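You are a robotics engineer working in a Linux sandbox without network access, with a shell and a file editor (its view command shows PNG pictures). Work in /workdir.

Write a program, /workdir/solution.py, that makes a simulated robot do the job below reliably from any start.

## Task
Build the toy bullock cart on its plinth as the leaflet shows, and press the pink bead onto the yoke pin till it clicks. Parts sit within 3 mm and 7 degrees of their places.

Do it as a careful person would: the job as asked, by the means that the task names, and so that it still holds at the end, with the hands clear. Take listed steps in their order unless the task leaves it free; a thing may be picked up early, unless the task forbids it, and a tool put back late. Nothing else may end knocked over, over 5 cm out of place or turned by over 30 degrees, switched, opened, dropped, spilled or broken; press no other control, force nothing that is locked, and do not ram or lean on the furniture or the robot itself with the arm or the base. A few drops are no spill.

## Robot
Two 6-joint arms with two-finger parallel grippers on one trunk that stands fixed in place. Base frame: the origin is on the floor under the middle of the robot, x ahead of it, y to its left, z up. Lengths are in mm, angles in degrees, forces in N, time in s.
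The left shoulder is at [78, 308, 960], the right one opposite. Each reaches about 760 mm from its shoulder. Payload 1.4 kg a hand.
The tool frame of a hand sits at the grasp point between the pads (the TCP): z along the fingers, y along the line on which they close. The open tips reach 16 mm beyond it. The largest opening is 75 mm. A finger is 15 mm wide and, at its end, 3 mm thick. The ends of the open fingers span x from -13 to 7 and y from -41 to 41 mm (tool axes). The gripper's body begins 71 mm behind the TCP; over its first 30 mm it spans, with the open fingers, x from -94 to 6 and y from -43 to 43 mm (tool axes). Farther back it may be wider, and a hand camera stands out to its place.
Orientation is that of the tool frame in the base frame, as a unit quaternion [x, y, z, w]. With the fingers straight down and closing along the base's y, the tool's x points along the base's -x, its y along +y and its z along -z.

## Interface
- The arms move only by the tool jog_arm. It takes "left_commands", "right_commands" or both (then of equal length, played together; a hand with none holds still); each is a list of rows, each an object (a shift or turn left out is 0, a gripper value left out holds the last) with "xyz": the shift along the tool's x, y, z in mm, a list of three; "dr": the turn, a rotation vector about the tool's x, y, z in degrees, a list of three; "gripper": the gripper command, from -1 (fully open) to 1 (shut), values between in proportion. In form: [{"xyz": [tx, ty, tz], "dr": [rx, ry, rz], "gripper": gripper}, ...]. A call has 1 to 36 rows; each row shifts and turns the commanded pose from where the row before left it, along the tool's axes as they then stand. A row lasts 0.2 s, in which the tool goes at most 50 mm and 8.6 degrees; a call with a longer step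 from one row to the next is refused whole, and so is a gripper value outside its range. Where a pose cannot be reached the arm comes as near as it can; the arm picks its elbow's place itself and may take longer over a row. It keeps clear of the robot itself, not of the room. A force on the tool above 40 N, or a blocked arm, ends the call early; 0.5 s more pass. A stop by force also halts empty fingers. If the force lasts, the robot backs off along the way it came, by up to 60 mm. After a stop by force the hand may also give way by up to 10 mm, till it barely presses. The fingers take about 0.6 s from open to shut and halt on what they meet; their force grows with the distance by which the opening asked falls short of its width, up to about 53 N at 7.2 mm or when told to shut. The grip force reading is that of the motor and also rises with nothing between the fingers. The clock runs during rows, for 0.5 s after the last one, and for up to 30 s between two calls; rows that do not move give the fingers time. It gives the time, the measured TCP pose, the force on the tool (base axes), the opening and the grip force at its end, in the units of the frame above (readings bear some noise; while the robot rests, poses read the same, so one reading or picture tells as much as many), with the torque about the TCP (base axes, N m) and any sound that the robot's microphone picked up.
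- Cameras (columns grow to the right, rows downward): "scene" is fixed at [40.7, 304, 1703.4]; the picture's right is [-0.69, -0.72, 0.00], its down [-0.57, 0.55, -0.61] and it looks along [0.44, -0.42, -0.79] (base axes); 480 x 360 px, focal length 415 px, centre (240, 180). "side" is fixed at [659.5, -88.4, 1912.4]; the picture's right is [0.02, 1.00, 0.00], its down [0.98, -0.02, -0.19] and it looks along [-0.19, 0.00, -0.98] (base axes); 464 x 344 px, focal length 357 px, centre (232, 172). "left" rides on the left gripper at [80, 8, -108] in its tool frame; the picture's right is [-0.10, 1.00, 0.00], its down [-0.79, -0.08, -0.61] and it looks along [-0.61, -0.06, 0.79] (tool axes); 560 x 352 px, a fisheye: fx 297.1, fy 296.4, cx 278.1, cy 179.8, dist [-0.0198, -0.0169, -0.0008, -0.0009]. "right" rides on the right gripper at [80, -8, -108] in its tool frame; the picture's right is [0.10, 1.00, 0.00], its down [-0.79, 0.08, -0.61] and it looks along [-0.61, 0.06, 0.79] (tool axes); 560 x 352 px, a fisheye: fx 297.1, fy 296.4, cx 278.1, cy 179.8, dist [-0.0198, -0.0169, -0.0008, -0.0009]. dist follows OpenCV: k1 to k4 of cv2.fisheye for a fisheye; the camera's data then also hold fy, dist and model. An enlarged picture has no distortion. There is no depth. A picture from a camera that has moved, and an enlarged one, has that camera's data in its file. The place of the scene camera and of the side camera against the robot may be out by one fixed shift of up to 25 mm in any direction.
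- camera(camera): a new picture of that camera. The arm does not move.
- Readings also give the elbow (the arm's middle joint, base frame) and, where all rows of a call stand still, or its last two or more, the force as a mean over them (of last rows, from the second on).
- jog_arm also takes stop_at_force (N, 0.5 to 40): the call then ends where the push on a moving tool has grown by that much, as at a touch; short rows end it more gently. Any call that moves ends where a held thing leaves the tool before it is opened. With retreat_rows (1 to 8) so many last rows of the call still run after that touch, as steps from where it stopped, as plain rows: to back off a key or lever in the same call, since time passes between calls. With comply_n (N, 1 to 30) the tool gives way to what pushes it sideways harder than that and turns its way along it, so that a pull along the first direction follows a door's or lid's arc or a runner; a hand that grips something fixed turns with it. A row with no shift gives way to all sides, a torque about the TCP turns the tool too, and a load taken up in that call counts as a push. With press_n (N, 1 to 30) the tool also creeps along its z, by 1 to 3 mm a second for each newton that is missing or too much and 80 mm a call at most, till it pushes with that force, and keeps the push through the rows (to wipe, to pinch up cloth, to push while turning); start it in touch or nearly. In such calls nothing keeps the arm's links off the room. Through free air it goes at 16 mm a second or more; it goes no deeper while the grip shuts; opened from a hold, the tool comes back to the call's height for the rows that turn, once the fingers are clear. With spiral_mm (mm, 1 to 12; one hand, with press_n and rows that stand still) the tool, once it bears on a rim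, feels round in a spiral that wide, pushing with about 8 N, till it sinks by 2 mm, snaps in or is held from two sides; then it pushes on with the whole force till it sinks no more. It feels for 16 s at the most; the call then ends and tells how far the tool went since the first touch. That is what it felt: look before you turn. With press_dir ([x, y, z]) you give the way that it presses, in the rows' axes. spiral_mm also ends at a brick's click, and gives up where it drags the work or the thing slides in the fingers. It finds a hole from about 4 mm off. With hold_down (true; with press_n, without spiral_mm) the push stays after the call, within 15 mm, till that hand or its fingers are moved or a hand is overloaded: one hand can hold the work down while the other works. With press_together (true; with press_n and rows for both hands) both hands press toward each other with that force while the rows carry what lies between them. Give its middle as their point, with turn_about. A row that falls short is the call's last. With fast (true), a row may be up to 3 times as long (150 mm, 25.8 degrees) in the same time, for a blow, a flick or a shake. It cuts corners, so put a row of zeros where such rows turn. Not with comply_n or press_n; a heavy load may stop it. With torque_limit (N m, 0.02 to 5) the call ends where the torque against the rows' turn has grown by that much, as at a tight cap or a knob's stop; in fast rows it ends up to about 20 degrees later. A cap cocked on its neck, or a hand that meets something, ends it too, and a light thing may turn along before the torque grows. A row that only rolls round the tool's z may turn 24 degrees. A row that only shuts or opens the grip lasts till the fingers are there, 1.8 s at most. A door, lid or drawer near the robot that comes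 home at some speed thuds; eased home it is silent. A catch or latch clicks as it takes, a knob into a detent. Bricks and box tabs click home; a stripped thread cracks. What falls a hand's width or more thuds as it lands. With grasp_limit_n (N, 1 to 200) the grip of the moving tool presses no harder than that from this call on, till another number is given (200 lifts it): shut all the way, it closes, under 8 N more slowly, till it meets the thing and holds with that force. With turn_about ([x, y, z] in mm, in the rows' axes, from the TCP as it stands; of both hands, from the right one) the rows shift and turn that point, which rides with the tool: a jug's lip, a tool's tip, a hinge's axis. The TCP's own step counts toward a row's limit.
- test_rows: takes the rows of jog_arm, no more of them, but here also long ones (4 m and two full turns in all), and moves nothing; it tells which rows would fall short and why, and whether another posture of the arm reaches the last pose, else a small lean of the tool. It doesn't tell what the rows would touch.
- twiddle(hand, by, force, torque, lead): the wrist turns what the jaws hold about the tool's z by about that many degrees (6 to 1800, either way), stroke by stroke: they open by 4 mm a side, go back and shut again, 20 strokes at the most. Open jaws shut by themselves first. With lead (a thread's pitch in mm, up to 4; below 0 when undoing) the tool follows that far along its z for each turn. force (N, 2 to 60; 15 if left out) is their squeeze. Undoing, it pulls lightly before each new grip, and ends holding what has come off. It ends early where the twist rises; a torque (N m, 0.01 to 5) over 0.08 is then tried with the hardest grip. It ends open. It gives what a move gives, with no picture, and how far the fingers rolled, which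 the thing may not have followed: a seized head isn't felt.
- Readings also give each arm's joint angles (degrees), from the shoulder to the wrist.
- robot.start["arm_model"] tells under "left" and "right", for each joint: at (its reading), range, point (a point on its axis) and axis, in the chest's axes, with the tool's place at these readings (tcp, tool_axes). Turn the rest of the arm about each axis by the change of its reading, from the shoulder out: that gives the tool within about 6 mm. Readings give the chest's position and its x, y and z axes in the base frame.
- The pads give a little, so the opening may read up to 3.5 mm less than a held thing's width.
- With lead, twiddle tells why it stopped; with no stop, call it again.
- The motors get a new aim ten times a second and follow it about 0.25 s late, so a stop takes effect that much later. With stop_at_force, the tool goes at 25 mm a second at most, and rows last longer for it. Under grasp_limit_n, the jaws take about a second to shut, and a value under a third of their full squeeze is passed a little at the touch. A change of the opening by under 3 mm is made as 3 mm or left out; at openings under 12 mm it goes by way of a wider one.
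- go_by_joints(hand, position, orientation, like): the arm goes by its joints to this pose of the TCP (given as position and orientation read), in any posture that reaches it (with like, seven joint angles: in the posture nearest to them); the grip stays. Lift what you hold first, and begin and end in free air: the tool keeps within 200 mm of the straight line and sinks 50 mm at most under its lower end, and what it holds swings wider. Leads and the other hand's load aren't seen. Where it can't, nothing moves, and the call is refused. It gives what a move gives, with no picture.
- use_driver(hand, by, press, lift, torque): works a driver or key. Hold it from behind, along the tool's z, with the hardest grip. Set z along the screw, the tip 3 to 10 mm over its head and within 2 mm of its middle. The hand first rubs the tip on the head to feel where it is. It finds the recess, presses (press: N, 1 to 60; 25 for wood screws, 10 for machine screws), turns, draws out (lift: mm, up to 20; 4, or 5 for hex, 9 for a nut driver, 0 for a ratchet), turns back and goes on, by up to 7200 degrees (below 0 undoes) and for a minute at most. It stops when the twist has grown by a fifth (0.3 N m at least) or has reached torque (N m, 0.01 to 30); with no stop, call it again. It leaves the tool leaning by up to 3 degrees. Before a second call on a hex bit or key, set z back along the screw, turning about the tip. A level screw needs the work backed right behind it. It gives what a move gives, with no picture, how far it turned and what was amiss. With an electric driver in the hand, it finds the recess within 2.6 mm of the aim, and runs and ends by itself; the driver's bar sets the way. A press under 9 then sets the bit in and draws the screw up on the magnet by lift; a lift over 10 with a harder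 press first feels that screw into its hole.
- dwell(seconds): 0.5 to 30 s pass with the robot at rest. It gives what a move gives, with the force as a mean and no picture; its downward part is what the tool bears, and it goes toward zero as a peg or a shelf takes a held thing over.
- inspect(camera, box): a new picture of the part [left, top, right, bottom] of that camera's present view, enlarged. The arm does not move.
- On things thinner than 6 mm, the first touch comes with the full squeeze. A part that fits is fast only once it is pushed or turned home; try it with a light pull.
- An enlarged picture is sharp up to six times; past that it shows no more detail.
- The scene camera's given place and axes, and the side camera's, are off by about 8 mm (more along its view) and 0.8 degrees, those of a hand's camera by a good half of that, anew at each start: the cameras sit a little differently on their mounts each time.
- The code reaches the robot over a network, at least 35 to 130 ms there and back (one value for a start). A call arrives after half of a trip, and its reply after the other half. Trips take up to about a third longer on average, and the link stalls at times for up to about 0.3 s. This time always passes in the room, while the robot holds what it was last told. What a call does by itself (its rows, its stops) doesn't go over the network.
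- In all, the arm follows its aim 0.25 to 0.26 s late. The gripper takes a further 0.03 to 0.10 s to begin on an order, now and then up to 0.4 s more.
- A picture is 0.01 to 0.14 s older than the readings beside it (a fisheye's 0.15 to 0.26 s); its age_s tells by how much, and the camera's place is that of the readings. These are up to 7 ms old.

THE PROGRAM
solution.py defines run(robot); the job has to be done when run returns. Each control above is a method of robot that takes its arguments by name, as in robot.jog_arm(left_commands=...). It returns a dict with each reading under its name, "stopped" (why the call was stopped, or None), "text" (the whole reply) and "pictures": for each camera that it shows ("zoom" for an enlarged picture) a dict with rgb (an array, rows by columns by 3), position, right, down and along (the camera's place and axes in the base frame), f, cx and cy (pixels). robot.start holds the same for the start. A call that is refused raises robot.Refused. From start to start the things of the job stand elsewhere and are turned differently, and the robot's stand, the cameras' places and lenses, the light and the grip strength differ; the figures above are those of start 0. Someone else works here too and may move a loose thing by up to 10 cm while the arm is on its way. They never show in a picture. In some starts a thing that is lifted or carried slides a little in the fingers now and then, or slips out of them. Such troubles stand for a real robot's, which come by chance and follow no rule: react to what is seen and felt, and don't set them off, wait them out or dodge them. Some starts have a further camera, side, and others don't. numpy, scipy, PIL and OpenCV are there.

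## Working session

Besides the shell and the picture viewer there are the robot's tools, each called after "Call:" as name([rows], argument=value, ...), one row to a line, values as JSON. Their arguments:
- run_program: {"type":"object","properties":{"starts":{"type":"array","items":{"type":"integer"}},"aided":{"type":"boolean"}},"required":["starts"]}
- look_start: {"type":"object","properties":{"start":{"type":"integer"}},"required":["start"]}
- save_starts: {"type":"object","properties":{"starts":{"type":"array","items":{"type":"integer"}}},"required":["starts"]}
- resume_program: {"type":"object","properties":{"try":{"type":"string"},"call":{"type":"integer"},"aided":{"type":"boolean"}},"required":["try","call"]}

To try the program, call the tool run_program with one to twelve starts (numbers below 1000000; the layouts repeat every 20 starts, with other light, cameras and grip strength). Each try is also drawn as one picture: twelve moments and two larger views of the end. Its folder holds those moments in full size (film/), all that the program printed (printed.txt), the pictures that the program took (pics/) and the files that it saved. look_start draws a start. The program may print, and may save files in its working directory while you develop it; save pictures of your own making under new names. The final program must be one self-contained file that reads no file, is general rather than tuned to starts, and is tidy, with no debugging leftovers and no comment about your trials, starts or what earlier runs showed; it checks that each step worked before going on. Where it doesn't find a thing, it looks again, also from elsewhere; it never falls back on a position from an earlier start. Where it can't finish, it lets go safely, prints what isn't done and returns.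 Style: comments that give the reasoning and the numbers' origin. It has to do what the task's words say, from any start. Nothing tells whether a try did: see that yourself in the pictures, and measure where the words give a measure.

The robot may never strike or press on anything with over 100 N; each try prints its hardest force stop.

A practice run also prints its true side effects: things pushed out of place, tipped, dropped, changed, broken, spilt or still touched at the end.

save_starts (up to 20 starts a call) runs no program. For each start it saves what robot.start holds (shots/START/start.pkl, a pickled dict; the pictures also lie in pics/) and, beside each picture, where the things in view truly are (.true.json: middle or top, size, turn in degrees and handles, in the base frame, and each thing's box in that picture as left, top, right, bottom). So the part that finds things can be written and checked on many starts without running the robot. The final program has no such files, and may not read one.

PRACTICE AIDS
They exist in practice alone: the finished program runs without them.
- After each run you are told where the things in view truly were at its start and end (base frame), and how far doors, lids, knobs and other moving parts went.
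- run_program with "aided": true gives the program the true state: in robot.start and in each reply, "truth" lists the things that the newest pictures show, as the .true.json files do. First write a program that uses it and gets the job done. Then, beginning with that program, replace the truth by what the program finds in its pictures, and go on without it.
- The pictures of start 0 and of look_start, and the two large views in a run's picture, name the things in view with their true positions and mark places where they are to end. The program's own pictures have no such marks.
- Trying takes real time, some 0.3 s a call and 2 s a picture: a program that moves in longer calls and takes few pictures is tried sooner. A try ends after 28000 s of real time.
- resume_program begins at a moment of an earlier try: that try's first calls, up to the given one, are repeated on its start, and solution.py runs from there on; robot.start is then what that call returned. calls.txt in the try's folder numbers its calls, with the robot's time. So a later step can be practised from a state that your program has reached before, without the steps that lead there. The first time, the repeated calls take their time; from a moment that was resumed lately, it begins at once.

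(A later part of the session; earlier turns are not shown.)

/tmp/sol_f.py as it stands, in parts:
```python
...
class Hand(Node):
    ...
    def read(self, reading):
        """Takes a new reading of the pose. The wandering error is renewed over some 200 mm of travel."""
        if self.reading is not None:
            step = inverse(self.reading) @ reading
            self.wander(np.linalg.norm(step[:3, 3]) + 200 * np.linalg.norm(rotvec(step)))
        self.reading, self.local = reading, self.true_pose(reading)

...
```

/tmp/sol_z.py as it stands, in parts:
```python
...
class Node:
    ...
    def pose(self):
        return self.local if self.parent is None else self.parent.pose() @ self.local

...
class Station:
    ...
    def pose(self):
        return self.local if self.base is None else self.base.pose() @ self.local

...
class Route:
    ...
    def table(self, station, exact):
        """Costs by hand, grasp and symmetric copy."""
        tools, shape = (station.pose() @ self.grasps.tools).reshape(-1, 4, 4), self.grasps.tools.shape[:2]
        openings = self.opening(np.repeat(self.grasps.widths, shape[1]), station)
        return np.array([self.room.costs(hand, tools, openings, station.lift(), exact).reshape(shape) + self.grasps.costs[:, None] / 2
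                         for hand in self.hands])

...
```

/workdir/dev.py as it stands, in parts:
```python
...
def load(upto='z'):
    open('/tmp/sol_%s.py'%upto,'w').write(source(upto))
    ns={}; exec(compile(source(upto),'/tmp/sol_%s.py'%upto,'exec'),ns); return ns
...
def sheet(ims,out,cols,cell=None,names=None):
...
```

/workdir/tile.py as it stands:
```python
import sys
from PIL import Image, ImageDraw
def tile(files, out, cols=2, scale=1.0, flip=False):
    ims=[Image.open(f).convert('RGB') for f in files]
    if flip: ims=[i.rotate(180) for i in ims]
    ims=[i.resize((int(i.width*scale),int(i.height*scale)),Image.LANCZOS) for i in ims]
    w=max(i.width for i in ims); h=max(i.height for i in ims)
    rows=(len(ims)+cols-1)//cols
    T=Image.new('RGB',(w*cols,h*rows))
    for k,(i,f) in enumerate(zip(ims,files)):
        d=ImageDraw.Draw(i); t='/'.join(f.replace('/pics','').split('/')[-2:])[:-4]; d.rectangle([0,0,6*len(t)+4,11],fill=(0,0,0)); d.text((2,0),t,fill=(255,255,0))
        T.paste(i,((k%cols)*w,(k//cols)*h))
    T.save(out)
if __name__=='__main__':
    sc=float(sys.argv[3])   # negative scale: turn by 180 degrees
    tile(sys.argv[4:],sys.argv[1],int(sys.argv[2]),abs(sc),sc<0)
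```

View /workdir/runs/025_start2/film.png

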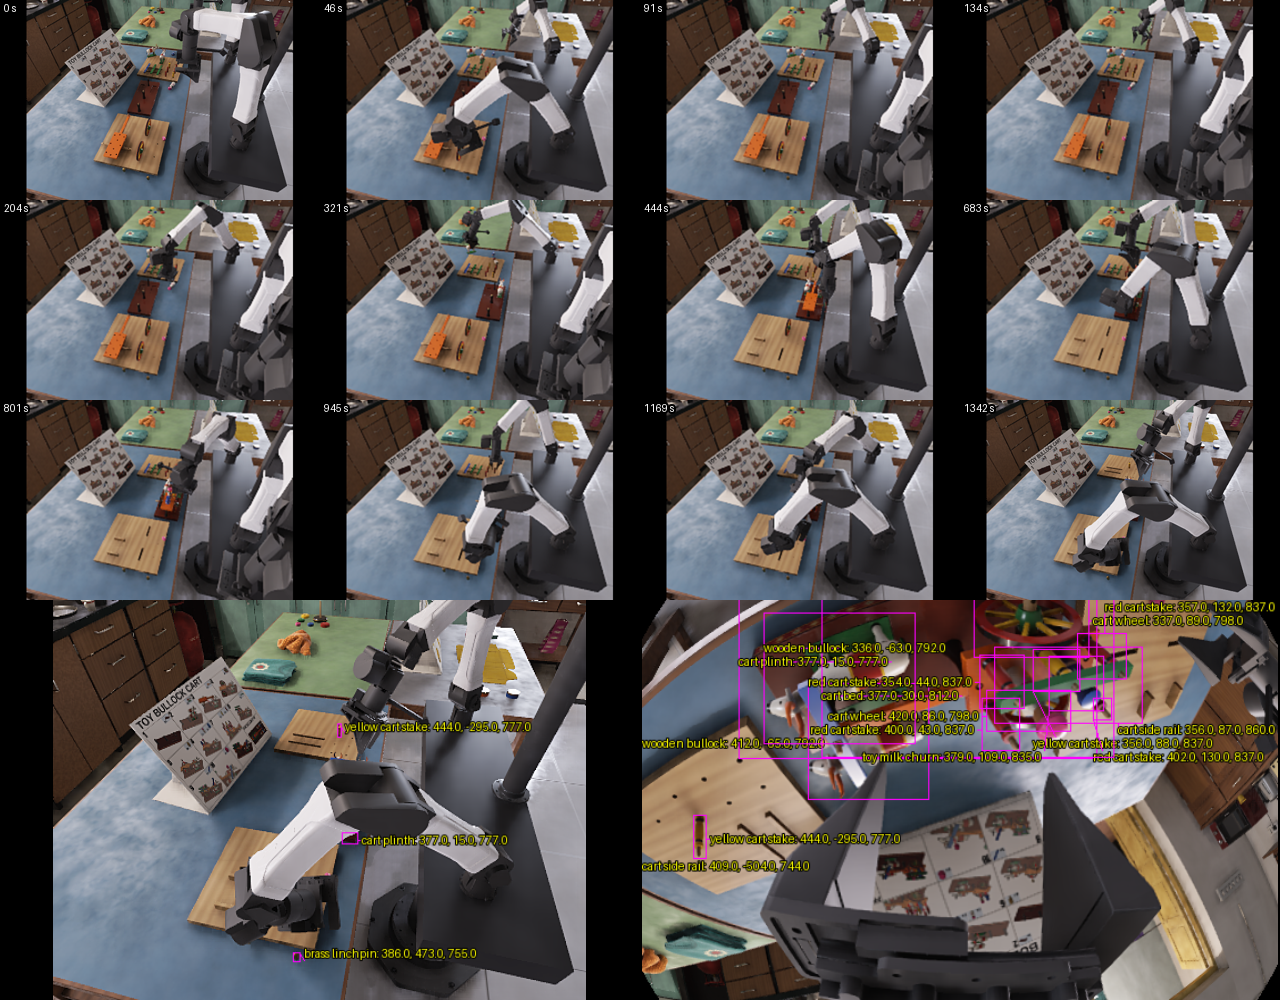

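```bash
cd /workdir && sed -n 1,140p runs/025_start2/log.txt | cut -c1-200
```

```text
[0 0/0] CHECKPOINT 0 0
[3 7/5]     look scene j0 
[4 7/5]     look scene j0 
[5 7/6]     look scene j0 
[6 7/7]     find left tray True (array([509., 320., 758.]), array([-0.,  0.,  1.])) ['155754 0.79 73446', '154940 0.79 72930']
[6 7/8]     find right tray True (array([ 523., -297.,  752.]), array([0., 0., 1.])) ['99654 0.73 33733', '102773 0.73 33617']
[6 7/9]     find plinth True (array([553.,  21., 777.]), array([-0.,  0.,  1.])) ['73020 0.74 30365', '72986 0.74 30139']
[6 7/9]     find leaflet True (array([824., -68., 875.]), array([ 0., -0.,  1.])) ['263784 0.82 128518', '265702 0.82 128462']
[6 7/11]     find bullock True (array([ 620., -431.,  799.]), array([0.01, 0.  , 1.  ])) ['9653 0.72 3260', '10059 0.72 3199']
[6 7/12]     find bullock True (array([ 532., -380.,  798.]), array([-0., -0.,  1.])) ['3704 0.71 1281', '2778 0.40 156']
[6 7/13]     find driver True (array([ 413., -114.,  752.]), array([0.27, 0.96, 0.  ])) ['3045 0.83 1778', '3097 0.83 1778']
[6 7/13]     find churn True (array([ 473., -482.,  757.]), array([-0.06,  0.92,  0.4 ])) ['941 0.75 366', '907 0.76 330']
[6 7/13]     find bead True (array([377., 285., 763.]), array([-0.67,  0.73,  0.12])) ['764 0.72 274', '747 0.72 264']
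[6 7/15]     find linchpin True (array([ 400., -582.,  746.]), array([-0.99,  0.03, -0.1 ])) ['497 0.64 83', '491 0.59 69']
[6 7/16]     find linchpin True (array([ 525., -581.,  746.]), array([-0.99, -0.09, -0.06])) ['494 0.56 69', '494 0.54 60']
[8 21/25]     look right j0 
[8 21/26]     find bullock True (array([ 611., -433.,  799.]), array([ 0.01, -0.02,  1.  ])) ['8046 0.75 3313', '9469 0.72 2795']
[10 24/29]     look right j0 linch 0.12
[10 24/30]     find bullock True (array([ 522., -376.,  801.]), array([ 0.16, -0.03,  0.99])) ['5300 0.66 1090', '5365 0.66 1081']
[12 29/35]     look right j0 
[12 29/35]     find driver True (array([ 408., -108.,  753.]), array([0.27, 0.96, 0.01])) ['4081 0.82 2021', '3646 0.82 2020']
[14 35/40]     look right j0 linch 0.08
[14 35/41]     find churn True (array([ 464., -497.,  752.]), array([-0.06, -0.99, -0.13])) ['2405 0.85 1432', '2366 0.85 1427']
[16 40/46]     look left j0 
[16 40/47]     find bead True (array([369., 287., 765.]), array([ 0.53, -0.85,  0.01])) ['685 0.82 352', '596 0.82 350']
[18 42/49]     look right j0 linch 0.06
[18 42/50]     find linchpin True (array([ 388., -607.,  747.]), array([-0.96,  0.13,  0.26])) ['392 0.40 24', '413 0.39 24']
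[20 46/54]     look right j0 linch 0.16
[20 46/55]     find linchpin False  ['358 0.39 21', '379 0.32 13']
[21 46/58]     look right j0 linch 0.37
[21 46/58]     find linchpin True (array([ 547., -595.,  747.]), array([0.78, 0.51, 0.35])) ['457 0.50 52', '467 0.46 42']
[23 54/64]     look right j0 linch 0.11 linch 0.14
[23 54/65]     find linchpin False  ['466 0.29 11', '466 0.28 10']
[24 54/67]     look right j0 linch 0.30 linch 0.36
[24 54/68]     find linchpin True (array([ 489., -605.,  747.]), array([ 0.96, -0.05,  0.27])) ['559 0.56 97', '556 0.56 96']
[27 64/74]     look scene j0 
[28 64/74]     look scene j0 
[29 64/75]     look scene j0 
[29 64/77]     find linchpin True (array([ 394., -582.,  746.]), array([-0.99,  0.14,  0.02])) ['507 0.60 88', '510 0.59 80']
[31 70/81]     look right j0 linch 0.10
[31 70/82]     find linchpin True (array([ 372., -615.,  746.]), array([ 0.03, -1.  ,  0.05])) ['400 0.43 31', '409 0.35 17']
[33 74/85]     look right j0 linch 0.07
[33 74/86]     find linchpin False  ['406 0.34 15', '390 0.32 12']
[34 74/88]     look right j0 linch 0.43
[34 74/89]     find linchpin True (array([ 387., -597.,  747.]), array([-0.79,  0.52,  0.32])) ['537 0.45 40', '537 0.41 36']
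[36 79/92]     look right j0 linch 0.16
[36 79/93]     find linchpin False  ['417 0.38 23', '423 0.31 12']
[37 79/95]     look right j0 linch 0.31
[37 79/96]     find linchpin True (array([ 395., -601.,  746.]), array([-0.9 , -0.27,  0.36])) ['503 0.54 71', '498 0.50 60']
[39 85/99]     look scene j0 
[40 85/99]     look scene j0 
[41 85/100]     look scene j0 
[41 85/102]     find linchpin True (array([ 387., -580.,  746.]), array([-1.  , -0.01, -0.08])) ['524 0.58 76', '524 0.58 75']
[43 91/106]     look right j0 linch 0.05
[43 91/107]     find linchpin True (array([ 372., -611.,  746.]), array([-0.03, -1.  ,  0.08])) ['405 0.43 28', '402 0.39 20']
[45 96/110]     look right j0 linch 0.20
[45 96/111]     find linchpin False  ['393 0.35 16', '403 0.35 15']
[46 96/113]     look right j0 
[46 96/114]     find linchpin False  ['492 0.38 25', '481 0.39 25']
[48 100/117]     look right j0 linch 0.12
[48 100/117]     find linchpin False  ['570 0.32 19', '417 0.29 10']
[49 100/119]     look right j0 
[49 100/120]     find linchpin True (array([ 433., -597.,  746.]), array([ 0.97, -0.24, -0.07])) ['604 0.54 90', '610 0.53 89']
[51 106/123]     look scene j0 
[52 106/124]     look scene j0 
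[53 106/124]     look scene j0 
[53 106/126]     find linchpin True (array([ 399., -582.,  746.]), array([-0.91,  0.41,  0.05])) ['504 0.60 76', '504 0.59 72']
[55 113/130]     look right j0 linch 0.15
[55 113/131]     find linchpin False  ['400 0.31 12', '398 0.30 11']
[56 113/133]     look right j0 
[56 113/134]     find linchpin True (array([ 385., -606.,  746.]), array([-0.99, -0.04, -0.12])) ['497 0.42 37', '496 0.42 36']
[58 118/137]     look right j0 linch 0.30
[58 118/138]     find linchpin False  ['435 0.31 11', '399 0.21 3']
[59 118/140]     look right j0 linch 0.42
[59 118/141]     find linchpin True (array([ 384., -601.,  748.]), array([ 1.  , -0.02,  0.09])) ['509 0.60 81', '510 0.55 62']
[61 122/143]     look right j0 linch 0.23
[61 122/144]     find linchpin False  ['405 0.29 10', '411 0.21 4']
[62 122/146]     look right j0 linch 0.41
[62 122/147]     find linchpin True (array([ 487., -600.,  745.]), array([-0.95,  0.32,  0.04])) ['504 0.40 31', '487 0.40 31']
[64 128/150]     look right j0 linch 0.16
[64 128/151]     find linchpin False  ['582 0.30 15', '577 0.22 6']
[65 128/153]     look right j0 linch 0.43
[65 128/154]     find linchpin True (array([ 469., -601.,  746.]), array([ 0.86, -0.32,  0.4 ])) ['615 0.42 44', '605 0.42 43']
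[67 134/159]     look right j0 linch 0.09
[67 134/160]     find linchpin False  ['340 0.18 2', '340 0.14 1']
[68 134/162]     look right j0 linch 0.35 linch 0.16
[68 134/163]     find linchpin True (array([ 375., -618.,  746.]), array([ 0.05, -1.  , -0.02])) ['431 0.45 31', '407 0.40 20']
[70 140/167]     look scene j0 linch 0.17
[71 140/167]     look scene j0 
[72 140/168]     look scene j0 
[72 140/170]     find linchpin True (array([ 513., -580.,  746.]), array([-0.99,  0.16,  0.06])) ['495 0.62 79', '516 0.51 49']
[74 146/174]     look right j0 linch 0.39
[74 146/175]     find linchpin False  ['393 0.24 5', '396 0.21 4']
[75 146/177]     look right j0 
[75 146/178]     find linchpin True (array([ 481., -599.,  746.]), array([-0.98,  0.22, -0.01])) ['504 0.41 29', '477 0.39 27']
[77 151/181]     look right j0 linch 0.10
[77 151/182]     find linchpin False  ['599 0.14 1', '605 0.10 0']
[78 151/184]     look right j0 linch 0.38
[78 151/184]     find linchpin True (array([ 423., -604.,  746.]), array([ 0.88, -0.29,  0.38])) ['606 0.45 56', '608 0.43 48']
[80 156/189]     look right j0 linch 0.12 linch 0.07
[80 156/190]     find linchpin False  ['391 0.29 9', '379 0.28 9']
[81 156/191]     look right j0 linch 0.44 linch 0.19
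[81 156/192]     find linchpin True (array([ 434., -600.,  746.]), array([-0.7 ,  0.59,  0.41])) ['501 0.41 25', '481 0.34 19']
[83 162/196]     look scene j0 linch 0.14
[84 162/197]     look scene j0 
[85 162/197]     look scene j0 
[85 162/199]     find linchpin True (array([ 480., -582.,  746.]), array([-1.  ,  0.03, -0.04])) ['500 0.64 110', '497 0.57 57']
[87 168/204]     look right j0 linch 0.03
[87 168/204]     find linchpin False  ['397 0.23 5', '406 0.19 3']
[88 168/206]     look right j0 linch 0.40 linch 0.44
[88 168/207]     find linchpin False  ['485 0.39 25', '488 0.38 24']
[90 173/210]     look scene j0 linch 0.16
[91 173/210]     look scene j0 
[92 173/211]     look scene j0 
[92 173/213]     find linchpin True (array([ 517., -582.,  746.]), array([-1.  ,  0.07, -0.06])) ['499 0.59 82', '498 0.52 51']
[94 179/217]     look right j0 linch 0.11
[94 179/218]     find linchpin False  ['407 0.24 5', '407 0.21 3']
[95 179/219]     look right j0 linch 0.44
[95 179/220]     find linchpin True (array([ 485., -602.,  746.]), array([-0.98,  0.2 , -0.02])) ['522 0.42 37', '479 0.39 28']
[97 184/223]     look right j0 linch 0.13
[97 184/224]     find linchpin False  ['566 0.28 12', '572 0.16 2']
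[98 184/226]     look right j0 linch 0.37
[98 184/226]     find linchpin True (array([ 485., -603.,  744.]), array([ 0.94, -0.26,  0.23])) ['629 0.48 60', '606 0.44 51']
[100 192/231]     look right j0 plint 0.71
[100 192/232] plinth to [390.  10. 740.] [  0.   0. -90.] cost 6.109536071133189 
[100 192/239] pick driver right cost 0.7 direct w 21.7 at [ 406. -109.  760.] z [ 0.    0.01 -1.  ] grasp [ 8. -0. 31.] q [ 32.  45.  92.  43.   3. -39.]
[102 204/247]     look right j0 drive 0.82
[104 206/249]     look right j0 drive 0.73
[104 206/249]       trim [[-2.3, 3.0, -3.7]] [ 0.    0.49  0.   -0.32  1.29  0.  ] False
[105 207/250]       trim [[-3.3, 1.6, -3.6]] [0.   0.52 0.   0.   1.02 0.24] False
[106 209/251]       trim [[0.1, 2.0, 1.4]] [ 0.    0.   -0.45  0.46  0.57  0.  ] False
[107 210/252]       trim [[-0.1, 0.7, -0.2]] [0. 0. 0. 0. 0. 0.] True
[107 210/252]   grasp error [-0.6  0.3  0.2] [ 1.7  0.8 -0.1]
[108 211/253]   width 20.2
[109 213/255] put driver at [ 411. -351.  768.] up [ 0.5  -0.87  0.  ] z [ 0.03  0.   -1.  ]
[111 219/262]     look right j0 drive 0.75
[115 224/267]     look right j0 drive 0.78
[115 224/268] pick plinth left cost 0.7 direct w 15.8 at [541.  37. 804.] z [ 0.48  0.15 -0.87] grasp [-20.  -1.  64.] q [-33.  57.  62.  41.  23. -42.]
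[117 231/272]     look left j0 plint 0.72
[119 233/275]     look left j0 plint 0.70
```

```bash
cd /workdir && cat /tmp/dbg.py; cat src/b_parts.py; cat dev.py
```

```text
import sys,os; sys.path.insert(0,'/workdir')
import dev,hook,pickle,numpy as np,time
ns=dev.load(); globals().update(ns)
np.set_printoptions(suppress=True,linewidth=200,precision=2,legacy='1.25')
class R:
    class Refused(Exception): pass
job=hook.load(ns,R(),sys.argv[1]); W=job.world
part=W.named('bullock')[0]; goals=job.steps[0][1]
route=Route(W,job.hands,part,goals,14); hand,width,grasp=route.pick(Station(None,part.pose()))
part.put(hand,inverse(grasp),1,.5); hand.held=part; hand.stand(hand.joints,width)
st,copy=route.put(hand); F=Fitting(job,hand,st,copy); hand.stand(hand.joints_for(F.tool(6)),width)

obs=job.other(hand); target=st.mouths().mean(0)
for distances,offs in (((180,230,290,360),[(15,0)]),((250,320,400,480),[(15,0)]),((250,320,400,480),[(24,0)]),((220,290,360,440),[(18,30),(18,-30)]),((220,290,360,440),[(18,40),(18,-40)])):
  dirs=set(); dirs2=set()
  for ox,oy in offs:
    azimuth, down, distance, roll = (grid.ravel() for grid in np.meshgrid(np.arange(-180, 180, 15) * DEG, np.arange(12, 90, 11) * DEG, distances, np.arange(0, 360, 30) * DEG, indexing='ij'))
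    cameras = (shift(target) @ turn(Z, azimuth) @ turn(Y, down + 90 * DEG) @ turn(Z, roll) @ shift(-distance[..., None] * Z) @ turn(X, -ox * DEG)@ turn(Y, oy * DEG))
    j = obs.joints_for(cameras @ inverse(obs.camera.local)); cc=np.nan_to_num(strain(j),nan=np.inf,posinf=np.inf); u=np.flatnonzero(cc<2); t=time.time()
    g=job.gaps_between_arms(obs,j[u]); u=u[g>35]; g=g[g>35]; r=Room(W).gaps(*job.balls(obs,j[u],OPEN))
    dirs|={(round(azimuth[k]/DEG),round(down[k]/DEG)) for k in u[(r>22)&(g>65)]}; dirs2|={(round(azimuth[k]/DEG),round(down[k]/DEG)) for k in u[r>22]}
  print(distances,offs,len(dirs),len(dirs2),'%.1f s'%(time.time()-t),sorted(dirs))


# ---------------------------------------------------------------- what things look like
# Sizes in mm, measured in enlarged pictures of the parts.

# Usual colour (RGB), and how much brightness and hue vary with the light (as logarithms).
PAINTS = {
    'unknown': (90, 90, 90, 1.2, 0.6),
    'table': (82, 102, 119, 0.4, 0.1),
    'tray': (157, 119, 79, 0.3, 0.09),
    'maroon': (84, 42, 34, 0.35, 0.15),
    'black': (30, 22, 20, 0.5, 0.17),
    'hole': (50, 26, 13, 0.5, 0.4),
    'peg': (165, 128, 86, 0.35, 0.11),
    'orange': (215, 113, 44, 0.25, 0.2),
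    'red': (130, 42, 28, 0.35, 0.28),
    'yellow': (160, 118, 33, 0.35, 0.27),
    'green': (50, 92, 49, 0.35, 0.2),
    'blue': (49, 69, 119, 0.35, 0.2),
    'pink': (176, 68, 107, 0.35, 0.2),
    'white': (186, 175, 159, 0.3, 0.08),
    'paper': (180, 170, 159, 0.3, 0.08),
    'brass': (100, 80, 42, 0.5, 0.22),
    'skin': (145, 85, 50, 0.3, 0.15),
    'grey': (66, 63, 62, 0.6, 0.08),
}
PAINT_NUMBER = {name: number for number, name in enumerate(PAINTS)}

TABLE_TOP = 740
TRAY_HEIGHT = 16
PLINTH_HALF = np.array([138, 64])
SLAB, POST_TOP = ~15.50, ~66.00          # heights of the plinth's top and of its posts
POCKET_X, POCKET_Y, POCKET_FLOOR = ~62.00, ~38.00, ~9.50
BED_X = ~-71.60                        # where the middle of the bed lies on the plinth
PEG_X = ~51.40                         # the plinth's pegs, from the middle of the bed
DECK, DECK_HALF = ~8.98, np.array([60, 30])       # thickness of the bed, and half its length and width
STAKE_X, STAKE_Y, RIDER_X = ~43.98, ~22.50, ~22.01
AXLE_Z, PIN_Y = ~-7.65, ~59.42            # the axle's height, and the cross holes in it
HUB, BOLSTER = ~9.90, ~30.08             # half the length of a hub, and of the block that it rests against
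YOKE_X, POLE_TOP, SEAT_TOP = ~165.10, ~8.35, ~14.24
STAKE_TOP = ~39.83
BACK = ~47.55                          # height of the axis of a bullock's body


def peg(length, radius=2.5):
    """The profile of a peg with a pointed end, up to the shoulder at height 0."""
    return [(0, -length, 'peg'), (~1.38, -length, 'peg'), (radius, ~1.46 - length, 'peg'), (radius, 0, 'peg')]


def plinth_shape():
    (long, wide), half_x, half_y = PLINTH_HALF, ~35.50, ~13.50
    back, front = POCKET_X - half_x, POCKET_X + half_x
    solids = [box('maroon', (-long, back), (-wide, wide), (0, SLAB)), box('maroon', (front, long), (-wide, wide), (0, SLAB)),
              box('maroon', (back, front), (-wide, wide), (0, POCKET_FLOOR))]
    for ys in ((-wide, -POCKET_Y - half_y), (half_y - POCKET_Y, POCKET_Y - half_y), (POCKET_Y + half_y, wide)):
        solids.append(box('maroon', (back, front), ys, (POCKET_FLOOR, SLAB)))
    for side, zs in itertools.product((1, -1), ((~0.08, ~1.70), (~10.88, ~12.29))):       # lines of the painted band
        solids.append(box('peg', (-135, 135), (side * wide, side * (wide + 0.05)), zs))
    for x in (BED_X - PEG_X, BED_X + PEG_X):
        solids.append(Lathe('black', [(~9.19, SLAB), (~7.63, ~21.39), (~5.84, ~39.26), (~7.64, ~58.57), (~7.95, POST_TOP),
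                                      (2.6, POST_TOP), (2.6, ~73.13, 'peg'), (1.5, 74.7, 'peg'), (0, 74.7, 'peg')], shift(x, 0, 0)))
    solids.append(Lathe('black', [(~6.29, SLAB), (~4.41, ~22.24), (~2.87, ~38.53), (~4.60, ~58.88), (~5.61, POST_TOP), (0, POST_TOP)],
                        shift(BED_X + YOKE_X, 0, 0)))
    return Shape(solids, 1.5, 3)


def bed_shape():
    (long, wide), pole, block, seat, stub, pin = DECK_HALF, ~5.12, ~7.51, ~3.01, ~4.87, ~2.46
    solids = [box('orange', (-long, long), (-wide, wide), (0, DECK)),
              box('orange', (long, 234 - long), (-pole, pole), (0, POLE_TOP)),
              box('maroon', (-block, block), (-BOLSTER, BOLSTER), (~-15.82, 0)),
              box('peg', (YOKE_X - seat, YOKE_X + seat), (-seat, seat), (POLE_TOP, SEAT_TOP)),
              Lathe('peg', [(pin, SEAT_TOP), (pin, ~23.26), (1.6, 25), (0, 25)], shift(YOKE_X, 0, 0))]
    for side in (1, -1):
        solids += [Lathe('peg', [(stub, BOLSTER), (stub, ~68.39), (3, 71), (0, 71)], along(side * Y, (0, 0, AXLE_Z))),
                   mouth((0, side * PIN_Y, AXLE_Z + stub - 0.1), ~2.08)]
        solids += [mouth((x, y, DECK), ~2.91) for x, y in ((side * PEG_X, 0), (side * RIDER_X, 0), (0, side * STAKE_Y),
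                                                        (STAKE_X, side * STAKE_Y), (-STAKE_X, side * STAKE_Y))]
    return Shape(solids)


def wheel_shape():
    inner, side, tyre, outer, bore, nose, belly = ~33.83, ~3.97, ~2.99, ~41.34, ~6.40, ~8.27, ~10.69
    shoulder, lip = ~2.41, ~40.26
    solids = [Lathe('red', [(inner, -side), (lip, -side), (outer, -tyre), (outer, tyre, 'black'), (lip, side), (inner, side),
                            (inner, -side)]),
              Lathe('green', [(bore, -HUB), (nose, -HUB), (belly, -shoulder), (belly, shoulder), (nose, HUB), (bore, HUB),
                              (bore, -HUB)])]
    for angle in np.arange(8) * 45 * DEG:
        way = np.array([np.cos(angle), np.sin(angle), 0])
        solids.append(rod('yellow', 10 * way, inner * way, ~2.17))
    return Shape(solids, 1.5)


def linchpin_shape():
    pin, length, top = ~1.88, ~10.96, ~18.18
    return Shape([Lathe('brass', [(0, -length), (~0.42, -length), (pin, ~-9.94), (pin, 0), (~4.73, 0), (~5.62, ~1.41), (~5.93, ~13.45),
                                  (~3.97, top), (0, top)])], 0.6, 1.5)


def stake_shape(paint):
    return Shape([Lathe(paint, peg(9) + [
        (~5.78, 0), (~5.82, ~3.99), (~4.70, ~7.69, 'black'), (~5.61, ~11.70), (~5.86, ~26.07), (~4.90, ~31.95), (~5.48, ~35.53, 'black'),
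        (~5.53, ~35.59), (~6.02, STAKE_TOP), (~2.39, STAKE_TOP), (~2.59, ~48.97, 'peg'), (~0.62, 52, 'peg'), (0, 52, 'peg')])], 0.8, 2)


def churn_shape():
    return Shape([Lathe('blue', peg(9) + [
        (~7.89, 0), (~12.12, ~5.63), (~13.70, ~13.89), (~13.38, ~16.99, 'white'), (~12.13, ~21.99), (~5.98, ~30.43), (~6.81, ~35.01),
        (~9.11, ~39.53), (~9.47, ~45.95), (0, 47)])])


def driver_shape():
    top = ~64.45
    return Shape([Lathe('white', peg(9) + [
        (~10.92, 0), (~11.96, ~5.98), (~10.42, ~20.04), (~10.28, ~23.86, 'pink'), (~10.98, ~34.04), (~4.96, ~40.92), (~7.18, ~43.78, 'skin'),
        (~7.97, ~53.33, 'skin'), (~8.98, ~53.08, 'pink'), (~12.15, ~57.24, 'pink'), (~9.76, top, 'pink'), (0, top, 'pink')])])


def bead_shape():
    top = ~19.07
    return Shape([Lathe('pink', [(0, 0), (~2.69, 0, 'hole'), (~6.39, 0), (~7.58, ~3.48), (~7.47, ~13.99), (~6.07, ~15.77), (~3.43, top),
                                 (0, top)])], 0.6, 1.5)


def rail_shape():
    return Shape([box('green', (-56, 56), (-6, 6), (0, 8))] + [mouth((x, 0, 8), ~2.75) for x in (-STAKE_X, 0, STAKE_X)])


def yoke_shape():
    long, wide, high, hole = ~57.81, ~5.70, ~6.67, ~3.33
    return Shape([box('blue', (-long, long), (-wide, wide), (0, high)), box('hole', (-hole, hole), (-hole, hole), (high, high + 0.04))])


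def bullock_shape():
    long, wide, base = ~34.40, ~13.03, ~6.64
    solids = [box('green', (-long, long), (-wide, wide), (0, base)),
              Lathe('white', [(0, ~-37.72), (~7.62, ~-36.77), (~12.35, ~-31.29), (~13.70, ~-17.76), (~14.11, ~-15.85, 'yellow'),
                              (~14.15, ~2.20, 'red'), (~13.64, ~4.06, 'yellow'), (~13.68, ~17.03), (~12.15, ~24.72), (0, ~37.16)],
                    along(X, (0, 0, BACK))),
              ball('white', (~13.16, 0, ~62.35), ~7.78),
              rod('white', (~20.85, 0, ~49.59), (~45.58, 0, ~54.70), ~7.92, ~7.30),
              Lathe('white', [(0, ~-1.93), (~3.97, 0), (~8.46, ~7.07), (~5.07, ~23.40), (~4.36, ~27.40, 'black'), (0, 24, 'black')],
                    along((1, 0, ~-0.62), (~44.94, 0, ~60.72))),
              rod('black', (~-39.39, 0, ~49.51), (~-39.58, 0, ~25.95), 1.3)]
    for side in (1, -1):
        horn = [(~48.12, side * ~4.40, ~62.57), (~48.11, side * ~10.83, ~68.79), (~48.07, side * ~11.20, ~77.50), (~49.17, side * ~6.34, 85)]
        solids += [rod('orange', horn[i], horn[i + 1], 2.6 - 0.6 * i, 2 - 0.6 * i) for i in range(3)]
        solids += [Lathe('white', [(~3.75, base), (~3.55, ~10.47, 'black'), (~2.95, ~19.56), (~5.59, 42)], shift(x, side * ~6.98, 0))
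                   for x in (~19.90, ~-24.00)]
    return Shape(solids, 1.3)


# The trays: origin in the middle of the top; x runs from the near edge to the far one.
LEFT_HOLES = [(~-110.05, ~65.11), (~-110.04, ~0.04)]
RIGHT_HOLES = [(~-85.12, ~-49.90), (~-85.26, ~-108.16)]
BED_AT = (65, 60, 20)
WHEELS_AT = [(-50, 65.5, 29.2), (-50, -59.5, 29.2)]
STAKES_AT = [(x, y, 0) for x in (-105.5, -55.5) for y in (105, 55, 5)]       # the first and the last are yellow
RAILS_AT = [(-0.5, 63, 8), (44.5, 63, 8)]
YOKE_AT = (89.5, 63.5, 8)
TRAY_HALF = np.array([140, 135])


def tray_shape(holes, radius, battens):
    return Shape([box('tray', *np.outer(TRAY_HALF, (-1, 1)), (-TRAY_HEIGHT, 0))] + [mouth((x, y, 0), radius) for x, y in holes]
                 + [box('tray', xs, (y - 3, y + 3), (0, height)) for xs, y, height in battens], 2, 4)


def left_tray_shape():
    return tray_shape(LEFT_HOLES, ~2.48, [((~29.78, ~100.30), y, BED_AT[2]) for y in (~26.59, ~97.05)])


def right_tray_shape():
    return tray_shape(RIGHT_HOLES, ~3.26, [((~-18.69, ~108.78), y, YOKE_AT[2]) for y in (~40.96, ~85.80)])


# A finger in tool axes, with its pad at y = 0. Each level is z, then the spans in x and in y.
FINGER = np.array([(-71, -85, 7, 3, 23), (-56.2, -69.3, 8.5, 3.2, 22.5), (-12.8, -31.8, 8, 0.85, 5.9), (14.6, -7.2, 7, 0, 2.4),
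                   (16, -3.4, 4.7, 0, 1.8)])


def finger_spans(z):
    return [np.interp(z, FINGER[:, 0], span) for span in FINGER.T[1:]]


def finger_shape(side):
    rings = [[(x, side * y, level[0]) for x in level[1:3] for y in level[3:]] for level in FINGER]
    return Shape([Block('grey', low + high) for low, high in zip(rings, rings[1:])], 1, 3)


def palm_shape():
    """The gripper's body, with the camera on its stalk and the motor that rolls it."""
    return Shape([box('grey', (-94, 6), (-50, 50), (-90, -71)), rod('grey', (-44, 0, -90), (-44, 0, -200), 29),
                  box('grey', (-20, 76), (-9, 9), (-124, -114))], 8, 8)


def leaflet_shape():
    """A board that leans back on a stand. The origin is the middle of its lower edge."""
    wide, back, high = ~210.00, ~143.00, ~270.00
    return Shape([Block('paper', [(x + thick, y, z) for x, z in ((0, 0), (back, high)) for thick in (0, 3) for y in (-wide, wide)]),
                  box('paper', (3, ~190.00), (-wide, wide), (0, 3))], 4, 8)
"""dev loader: concatenates src/*.py (tunable numbers marked with ~) into one namespace"""
import re,glob,pickle,json,os,numpy as np,cv2
NUM=re.compile(r'~(-?\d+\.\d+)')
def source(upto='z'):
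    return ''.join(NUM.sub(r'\1',open(f).read()) for f in sorted(glob.glob('/workdir/src/*.py')) if os.path.basename(f)[0]<=upto)
def load(upto='z'):
    open('/tmp/sol_%s.py'%upto,'w').write(source(upto))
    ns={}; exec(compile(source(upto),'/tmp/sol_%s.py'%upto,'exec'),ns); return ns
def pk(f): return pickle.load(open(f if f.endswith('.pkl') else f+'.pkl','rb'))
def truth(s):
    th={}
    for f in glob.glob(f'/workdir/shots/{s%20}/pics/*.true.json'):
        for t in json.load(open(f))['things']: th[(t['name'],tuple(t['centre']))]=t
    return list(th.values())
def overlay(B,pic,things=None,scale=2,flip=True,edges=None,crop=None,found=True):
    im=cv2.resize(np.clip(getattr(pic,'raw',pic.rgb),0,255).astype(np.uint8),None,fx=scale,fy=scale,interpolation=cv2.INTER_CUBIC)
    if edges is None: edges=B.edges(pic,things or B.scenery,1500)
    for e in edges:
        tr=np.ones(len(e))
        if found and len(e):
            e.measure(); e.evidence(np.zeros(6),1.2); tr=e.trust
        for p,t in zip(e.pixels,tr):
            cv2.circle(im,tuple(int(v) for v in ((p+.5)*scale-.5)*16),int(16*max(0.7,scale*.5)),(0,255,255) if t>.5 else (255,0,255),-1,cv2.LINE_AA,4)
    if crop is not None:
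        p=np.vstack([e.pixels for e in edges if e.thing in crop] or [np.array([[0,0],[50,50]])])*scale; lo=np.maximum(p.min(0)-20,0).astype(int); hi=(p.max(0)+20).astype(int); im=im[lo[1]:hi[1],lo[0]:hi[0]]
    return np.ascontiguousarray(im[::-1,::-1]) if flip else im
def sheet(ims,out,cols,cell=None,names=None):
    if cell: ims=[cv2.resize(i,None,fx=cell/max(i.shape[:2]),fy=cell/max(i.shape[:2]),interpolation=cv2.INTER_AREA) for i in ims]
    w=max(i.shape[1] for i in ims);h=max(i.shape[0] for i in ims);R=(len(ims)+cols-1)//cols
    T=np.zeros((h*R,w*cols,3),np.uint8)
    for k,i in enumerate(ims):
        y,x=k//cols*h,k%cols*w; T[y:y+i.shape[0],x:x+i.shape[1]]=i
        if names: cv2.putText(T,str(names[k]),(x+3,y+14),0,.5,(0,0,0),3); cv2.putText(T,str(names[k]),(x+3,y+14),0,.5,(255,255,0),1)
    cv2.imwrite('/workdir/v/'+out+'.png',T[...,::-1])
```

```bash
cd /workdir && python tile.py v/a.png 3 0.55 runs/025_start2/o/0003.jpg runs/025_start2/o/0004.jpg runs/025_start2/o/0005.jpg runs/025_start2/o/0018.jpg runs/025_start2/o/0024.jpg runs/025_start2/o/0059.jpg; cat src/d_search.py
```

```text
# ---------------------------------------------------------------- finding a thing whose place is unknown

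class Odds:
    """For each pixel and paint: the log odds that it shows this paint and not what is known to be there."""

    CELL = 4        # the known things are drawn with one ray for so many pixels each way

    def __init__(self, picture, known):
        self.picture, self.eye = picture, picture.camera.pose()[:3, 3]
        colours = opponent(picture.rgb)
        # Each paint may be seen in plain light, in shadow or in glare.
        self.chances = np.dstack([self.chance(colours, paint, 0, 1) + 0.4 * self.chance(colours, paint, -0.6, 0.9)
                                  + 0.1 * self.chance(colours, paint, 0.45, 0.55) for paint in range(len(PAINTS))])
        count = -(-picture.size // self.CELL)
        cells = np.stack(np.meshgrid(*[np.arange(n) for n in count]), -1).reshape(-1, 2)
        self.rays = picture.rays((cells + 0.5) * self.CELL - 0.5).reshape(*count[::-1], 3)
        self.depth, self.paint = np.full(count[::-1], 1e5), np.zeros(count[::-1], int)
        self.add(known)

    @staticmethod
    def chance(colours, paint, lighter, strength):
        usual, (light, hue) = PAINT_COLOUR[paint], 0.8 * PAINT_TABLE[paint, 3:]
        # Glare and shade change how strong a hue is far more than which hue it is.
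        way, across = (unit(usual[1:]), 0.04 + 0.2 * hue) if np.linalg.norm(usual[1:]) > 0.1 else (X[:2], hue)
        axes = np.array([[1 / light, 0, 0], [0, *way / hue], [0, -way[1] / across, way[0] / across]], np.float32)
        miss = (colours - np.float32([usual[0] + lighter, *strength * usual[1:]])) @ axes.T
        return 1 / np.float32(light * hue * across) / (1 + dot(miss, miss) / 7) ** 5

    def add(self, things):
        """Takes in more known things."""
        for thing in things:
            reach = np.arcsin(min(1, thing.shape.reach / np.linalg.norm(thing.middle() - self.eye)))
            cells = np.nonzero(angle_between(self.rays, thing.middle() - self.eye) < (reach if reach < 1.5 else np.pi))
            depth, _, paint, _ = Stage([(thing.shape, thing.pose())], self.eye).cast(self.rays[cells])
            self.paint[cells] = np.where(depth < self.depth[cells], paint, self.paint[cells])
            self.depth[cells] = np.minimum(depth, self.depth[cells])
        shares = np.eye(len(PAINTS), dtype=np.float32)[self.paint]
        shares = np.minimum(1, 4 * cv2.GaussianBlur(shares, (0, 0), 0.8))
        shares = cv2.resize(shares, None, fx=self.CELL, fy=self.CELL)[:self.picture.size[1], :self.picture.size[0]]
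        # Anything may show in the room around and on the printed leaflet, so a match counts for little there.
        dull = np.where(np.isin(list(PAINTS), ('blue', 'pink', 'red', 'orange')), 0.3, 1).astype(np.float32)
        most = 3 - 2.8 * np.maximum(dull * shares[..., [PAINT_NUMBER['unknown']]], shares[..., [PAINT_NUMBER['paper']]])
        shares += 0.3 * np.isin(list(PAINTS), ('unknown', 'table'))
        self.odds = np.clip(np.log(self.chances / (shares * self.chances).max(-1, keepdims=True)), -1.5, most)
        self.blurred = {}

    def maps(self, blur):
        blur = 2.0 ** np.round(np.log2(max(blur, 0.5)))
        if blur not in self.blurred:
            self.blurred[blur] = cv2.blur(self.odds, (2 * int(1.3 * blur) + 1,) * 2)
        return self.blurred[blur]

    def seeds(self, shape, allowed, count):
        """Points on the rays through the likeliest patches of the shape's paints."""
        height = TABLE_TOP + 4 + np.ptp(shape.points, axis=0).min() / 2
        points = self.eye + self.rays * (height - self.eye[2]) / np.minimum(self.rays[..., 2:], -0.05)
        usable = allowed(points)
        if not usable.any():
            return []
        shares = np.bincount(np.concatenate([shape.face(way)[1] for way in (100, 150, 190)]), minlength=len(PAINTS)) / 300
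        odds = cv2.resize(self.odds[..., shares > 0.08].max(-1), points.shape[1::-1], interpolation=cv2.INTER_AREA)
        scale = self.picture.focal / np.median(self.picture.project(points[usable])[1]) / self.CELL
        odds = np.where(usable, cv2.GaussianBlur(odds, (0, 0), max(0.5, 0.22 * shape.reach * scale)), -9)
        seeds = []
        while len(seeds) < count and odds.max() > 0.05:
            seeds.append(points[np.unravel_index(np.argmax(odds), odds.shape)])
            odds[np.linalg.norm(points - seeds[-1], axis=-1) < 0.8 * shape.reach + 6] = -9
        return seeds

    def score(self, shape, poses, blur):
        """The odds summed over the area (mm²) that the shape would cover in each pose; blur is in mm."""
        toward = carry(inverse(poses), self.eye[None])[:, 0] - shape.middle
        ways, which = np.unique(np.argmax(toward @ SPREAD_OUT.T, 1), return_inverse=True)
        points, paints, areas = (np.array(part)[which] for part in zip(*map(shape.face, ways)))
        points = carry(poses, points)
        pixels, depths = self.picture.project(points)
        inside = self.picture.holds(pixels)
        column, row = np.moveaxis(np.where(inside[..., None], pixels + 0.5, 0).astype(int), -1, 0)
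        shows = inside & (np.linalg.norm(points - self.eye, axis=-1) < self.depth[row // self.CELL, column // self.CELL] + 8)
        return areas * np.mean(shows * self.maps(blur * self.picture.focal / np.mean(depths))[row, column, paints], 1)

    def best_poses(self, shape, turns, seed, settle, count):
        """The best few distinct poses near a seed, among those turns and small changes of them, with their scores."""
        def placed(turns, middles):
            return settle(shift(middles) @ turns @ shift(-shape.middle))

        step, random = 0.16 * shape.reach + 0.8, np.random.default_rng(0)
        grid = np.array([(x, y, 0) for x in range(-3, 4) for y in range(-3, 4) if x * x + y * y < 11]) * step
        # Standing and lying poses differ in height; each is moved along the line of sight to the seed.
        heights = carry(placed(turns, seed), shape.middle[None])[:, 0, 2:]
        middles = self.eye + (seed - self.eye) * (heights - self.eye[2]) / (seed[2] - self.eye[2])
        poses = placed(turns[:, None], middles[:, None] + grid)
        scores = self.score(shape, poses.reshape(-1, 4, 4), step / 2).reshape(len(turns), -1)
        poses = poses[np.arange(len(turns)), scores.argmax(1)][np.argsort(-scores.max(1))[:16]]
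        for size in (0.6, 0.4, 0.25, 0.15):
            changes = random.normal(size=(len(poses), 24, 3)) * size * (np.arange(24) > 0)[:, None]
            tried = placed(turn(Z, 14 * DEG * changes[..., 2]) @ frame(poses[:, None, :3, :3]),
                           carry(poses, shape.middle[None]) + step * changes * (1, 1, 0))
            scores = self.score(shape, tried.reshape(-1, 4, 4), step * size / 2).reshape(len(poses), -1)
            poses = tried[np.arange(len(poses)), scores.argmax(1)]
        best = []
        for score, pose in sorted(zip(scores.max(1), poses), key=lambda one: -one[0]):
            if len(best) < count and all(np.linalg.norm(carry(pose, shape.extremes) - carry(other, shape.extremes), axis=1).mean()
                                         > 0.3 * shape.reach for _, other in best):
                best.append((score, pose))
        return best
```

View /workdir/v/a.png

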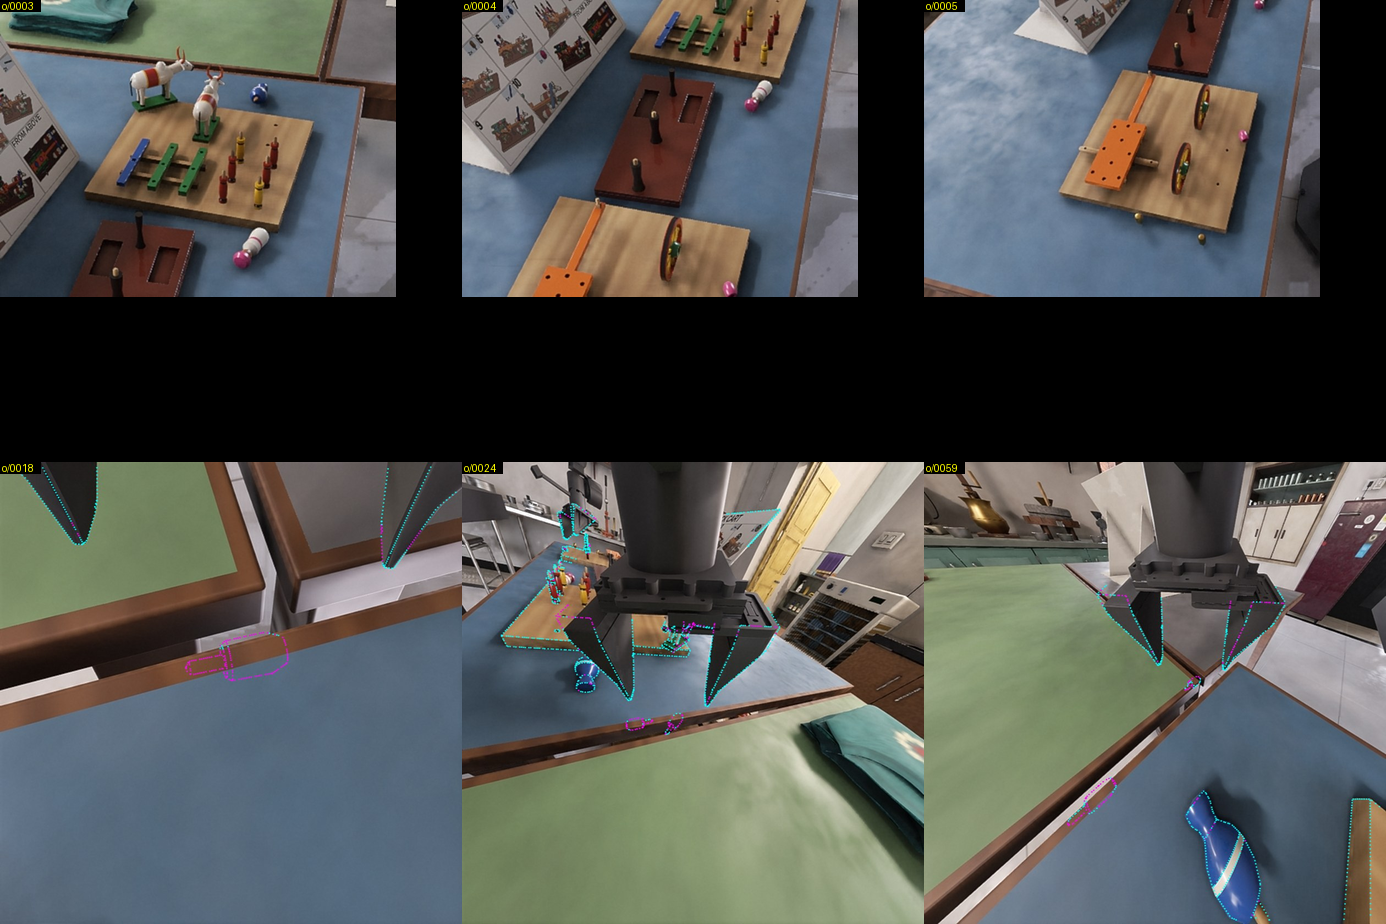

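```bash
cd /workdir && cat > /tmp/ld.py <<'E'
import sys,os; sys.path.insert(0,'/workdir')
import dev,hook,pickle,numpy as np,time,cv2
ns=dev.load(); globals().update(ns)
np.set_printoptions(suppress=True,linewidth=200,precision=2,legacy='1.25')
class R:
    class Refused(Exception): pass
def ck(run,n): return hook.load(ns,R(),'/workdir/runs/%s/ck/%04d.pkl'%(run,n))
def replies(run):
    f=open('/workdir/runs/%s/replies.pkl'%run,'rb'); out=[]
    try:
        while True: out.append(pickle.load(f))
    except Exception: return out
E
cat > /tmp/t1.py <<'E'
exec(open('/tmp/ld.py').read())
job=ck('025_start2',132); W=job.world
print(W.table.pose(), W.table.shape.points.min(0), W.table.shape.points.max(0))
rs=replies('025_start2')
im=rs[5][2]['pictures']['zoom']['rgb']; print(im.shape)
a=cv2.resize(im[230:310,230:370],None,fx=7,fy=7,interpolation=cv2.INTER_CUBIC)
b=rs[3][2]['pictures']['zoom']['rgb']; c=rs[6][2]['pictures']['zoom']['rgb']
dev.sheet([a,cv2.resize(c,None,fx=2,fy=2)],'a',2)
E
python /tmp/t1.py
```

```text
[[  1.    -0.01   0.     0.  ]
 [  0.01   1.     0.   -50.  ]
 [  0.     0.     1.   740.  ]
 [  0.     0.     0.     1.  ]] [ 306.27 -596.4    -1.  ] [1206.27  648.17    0.  ]
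(360, 480, 3)
```

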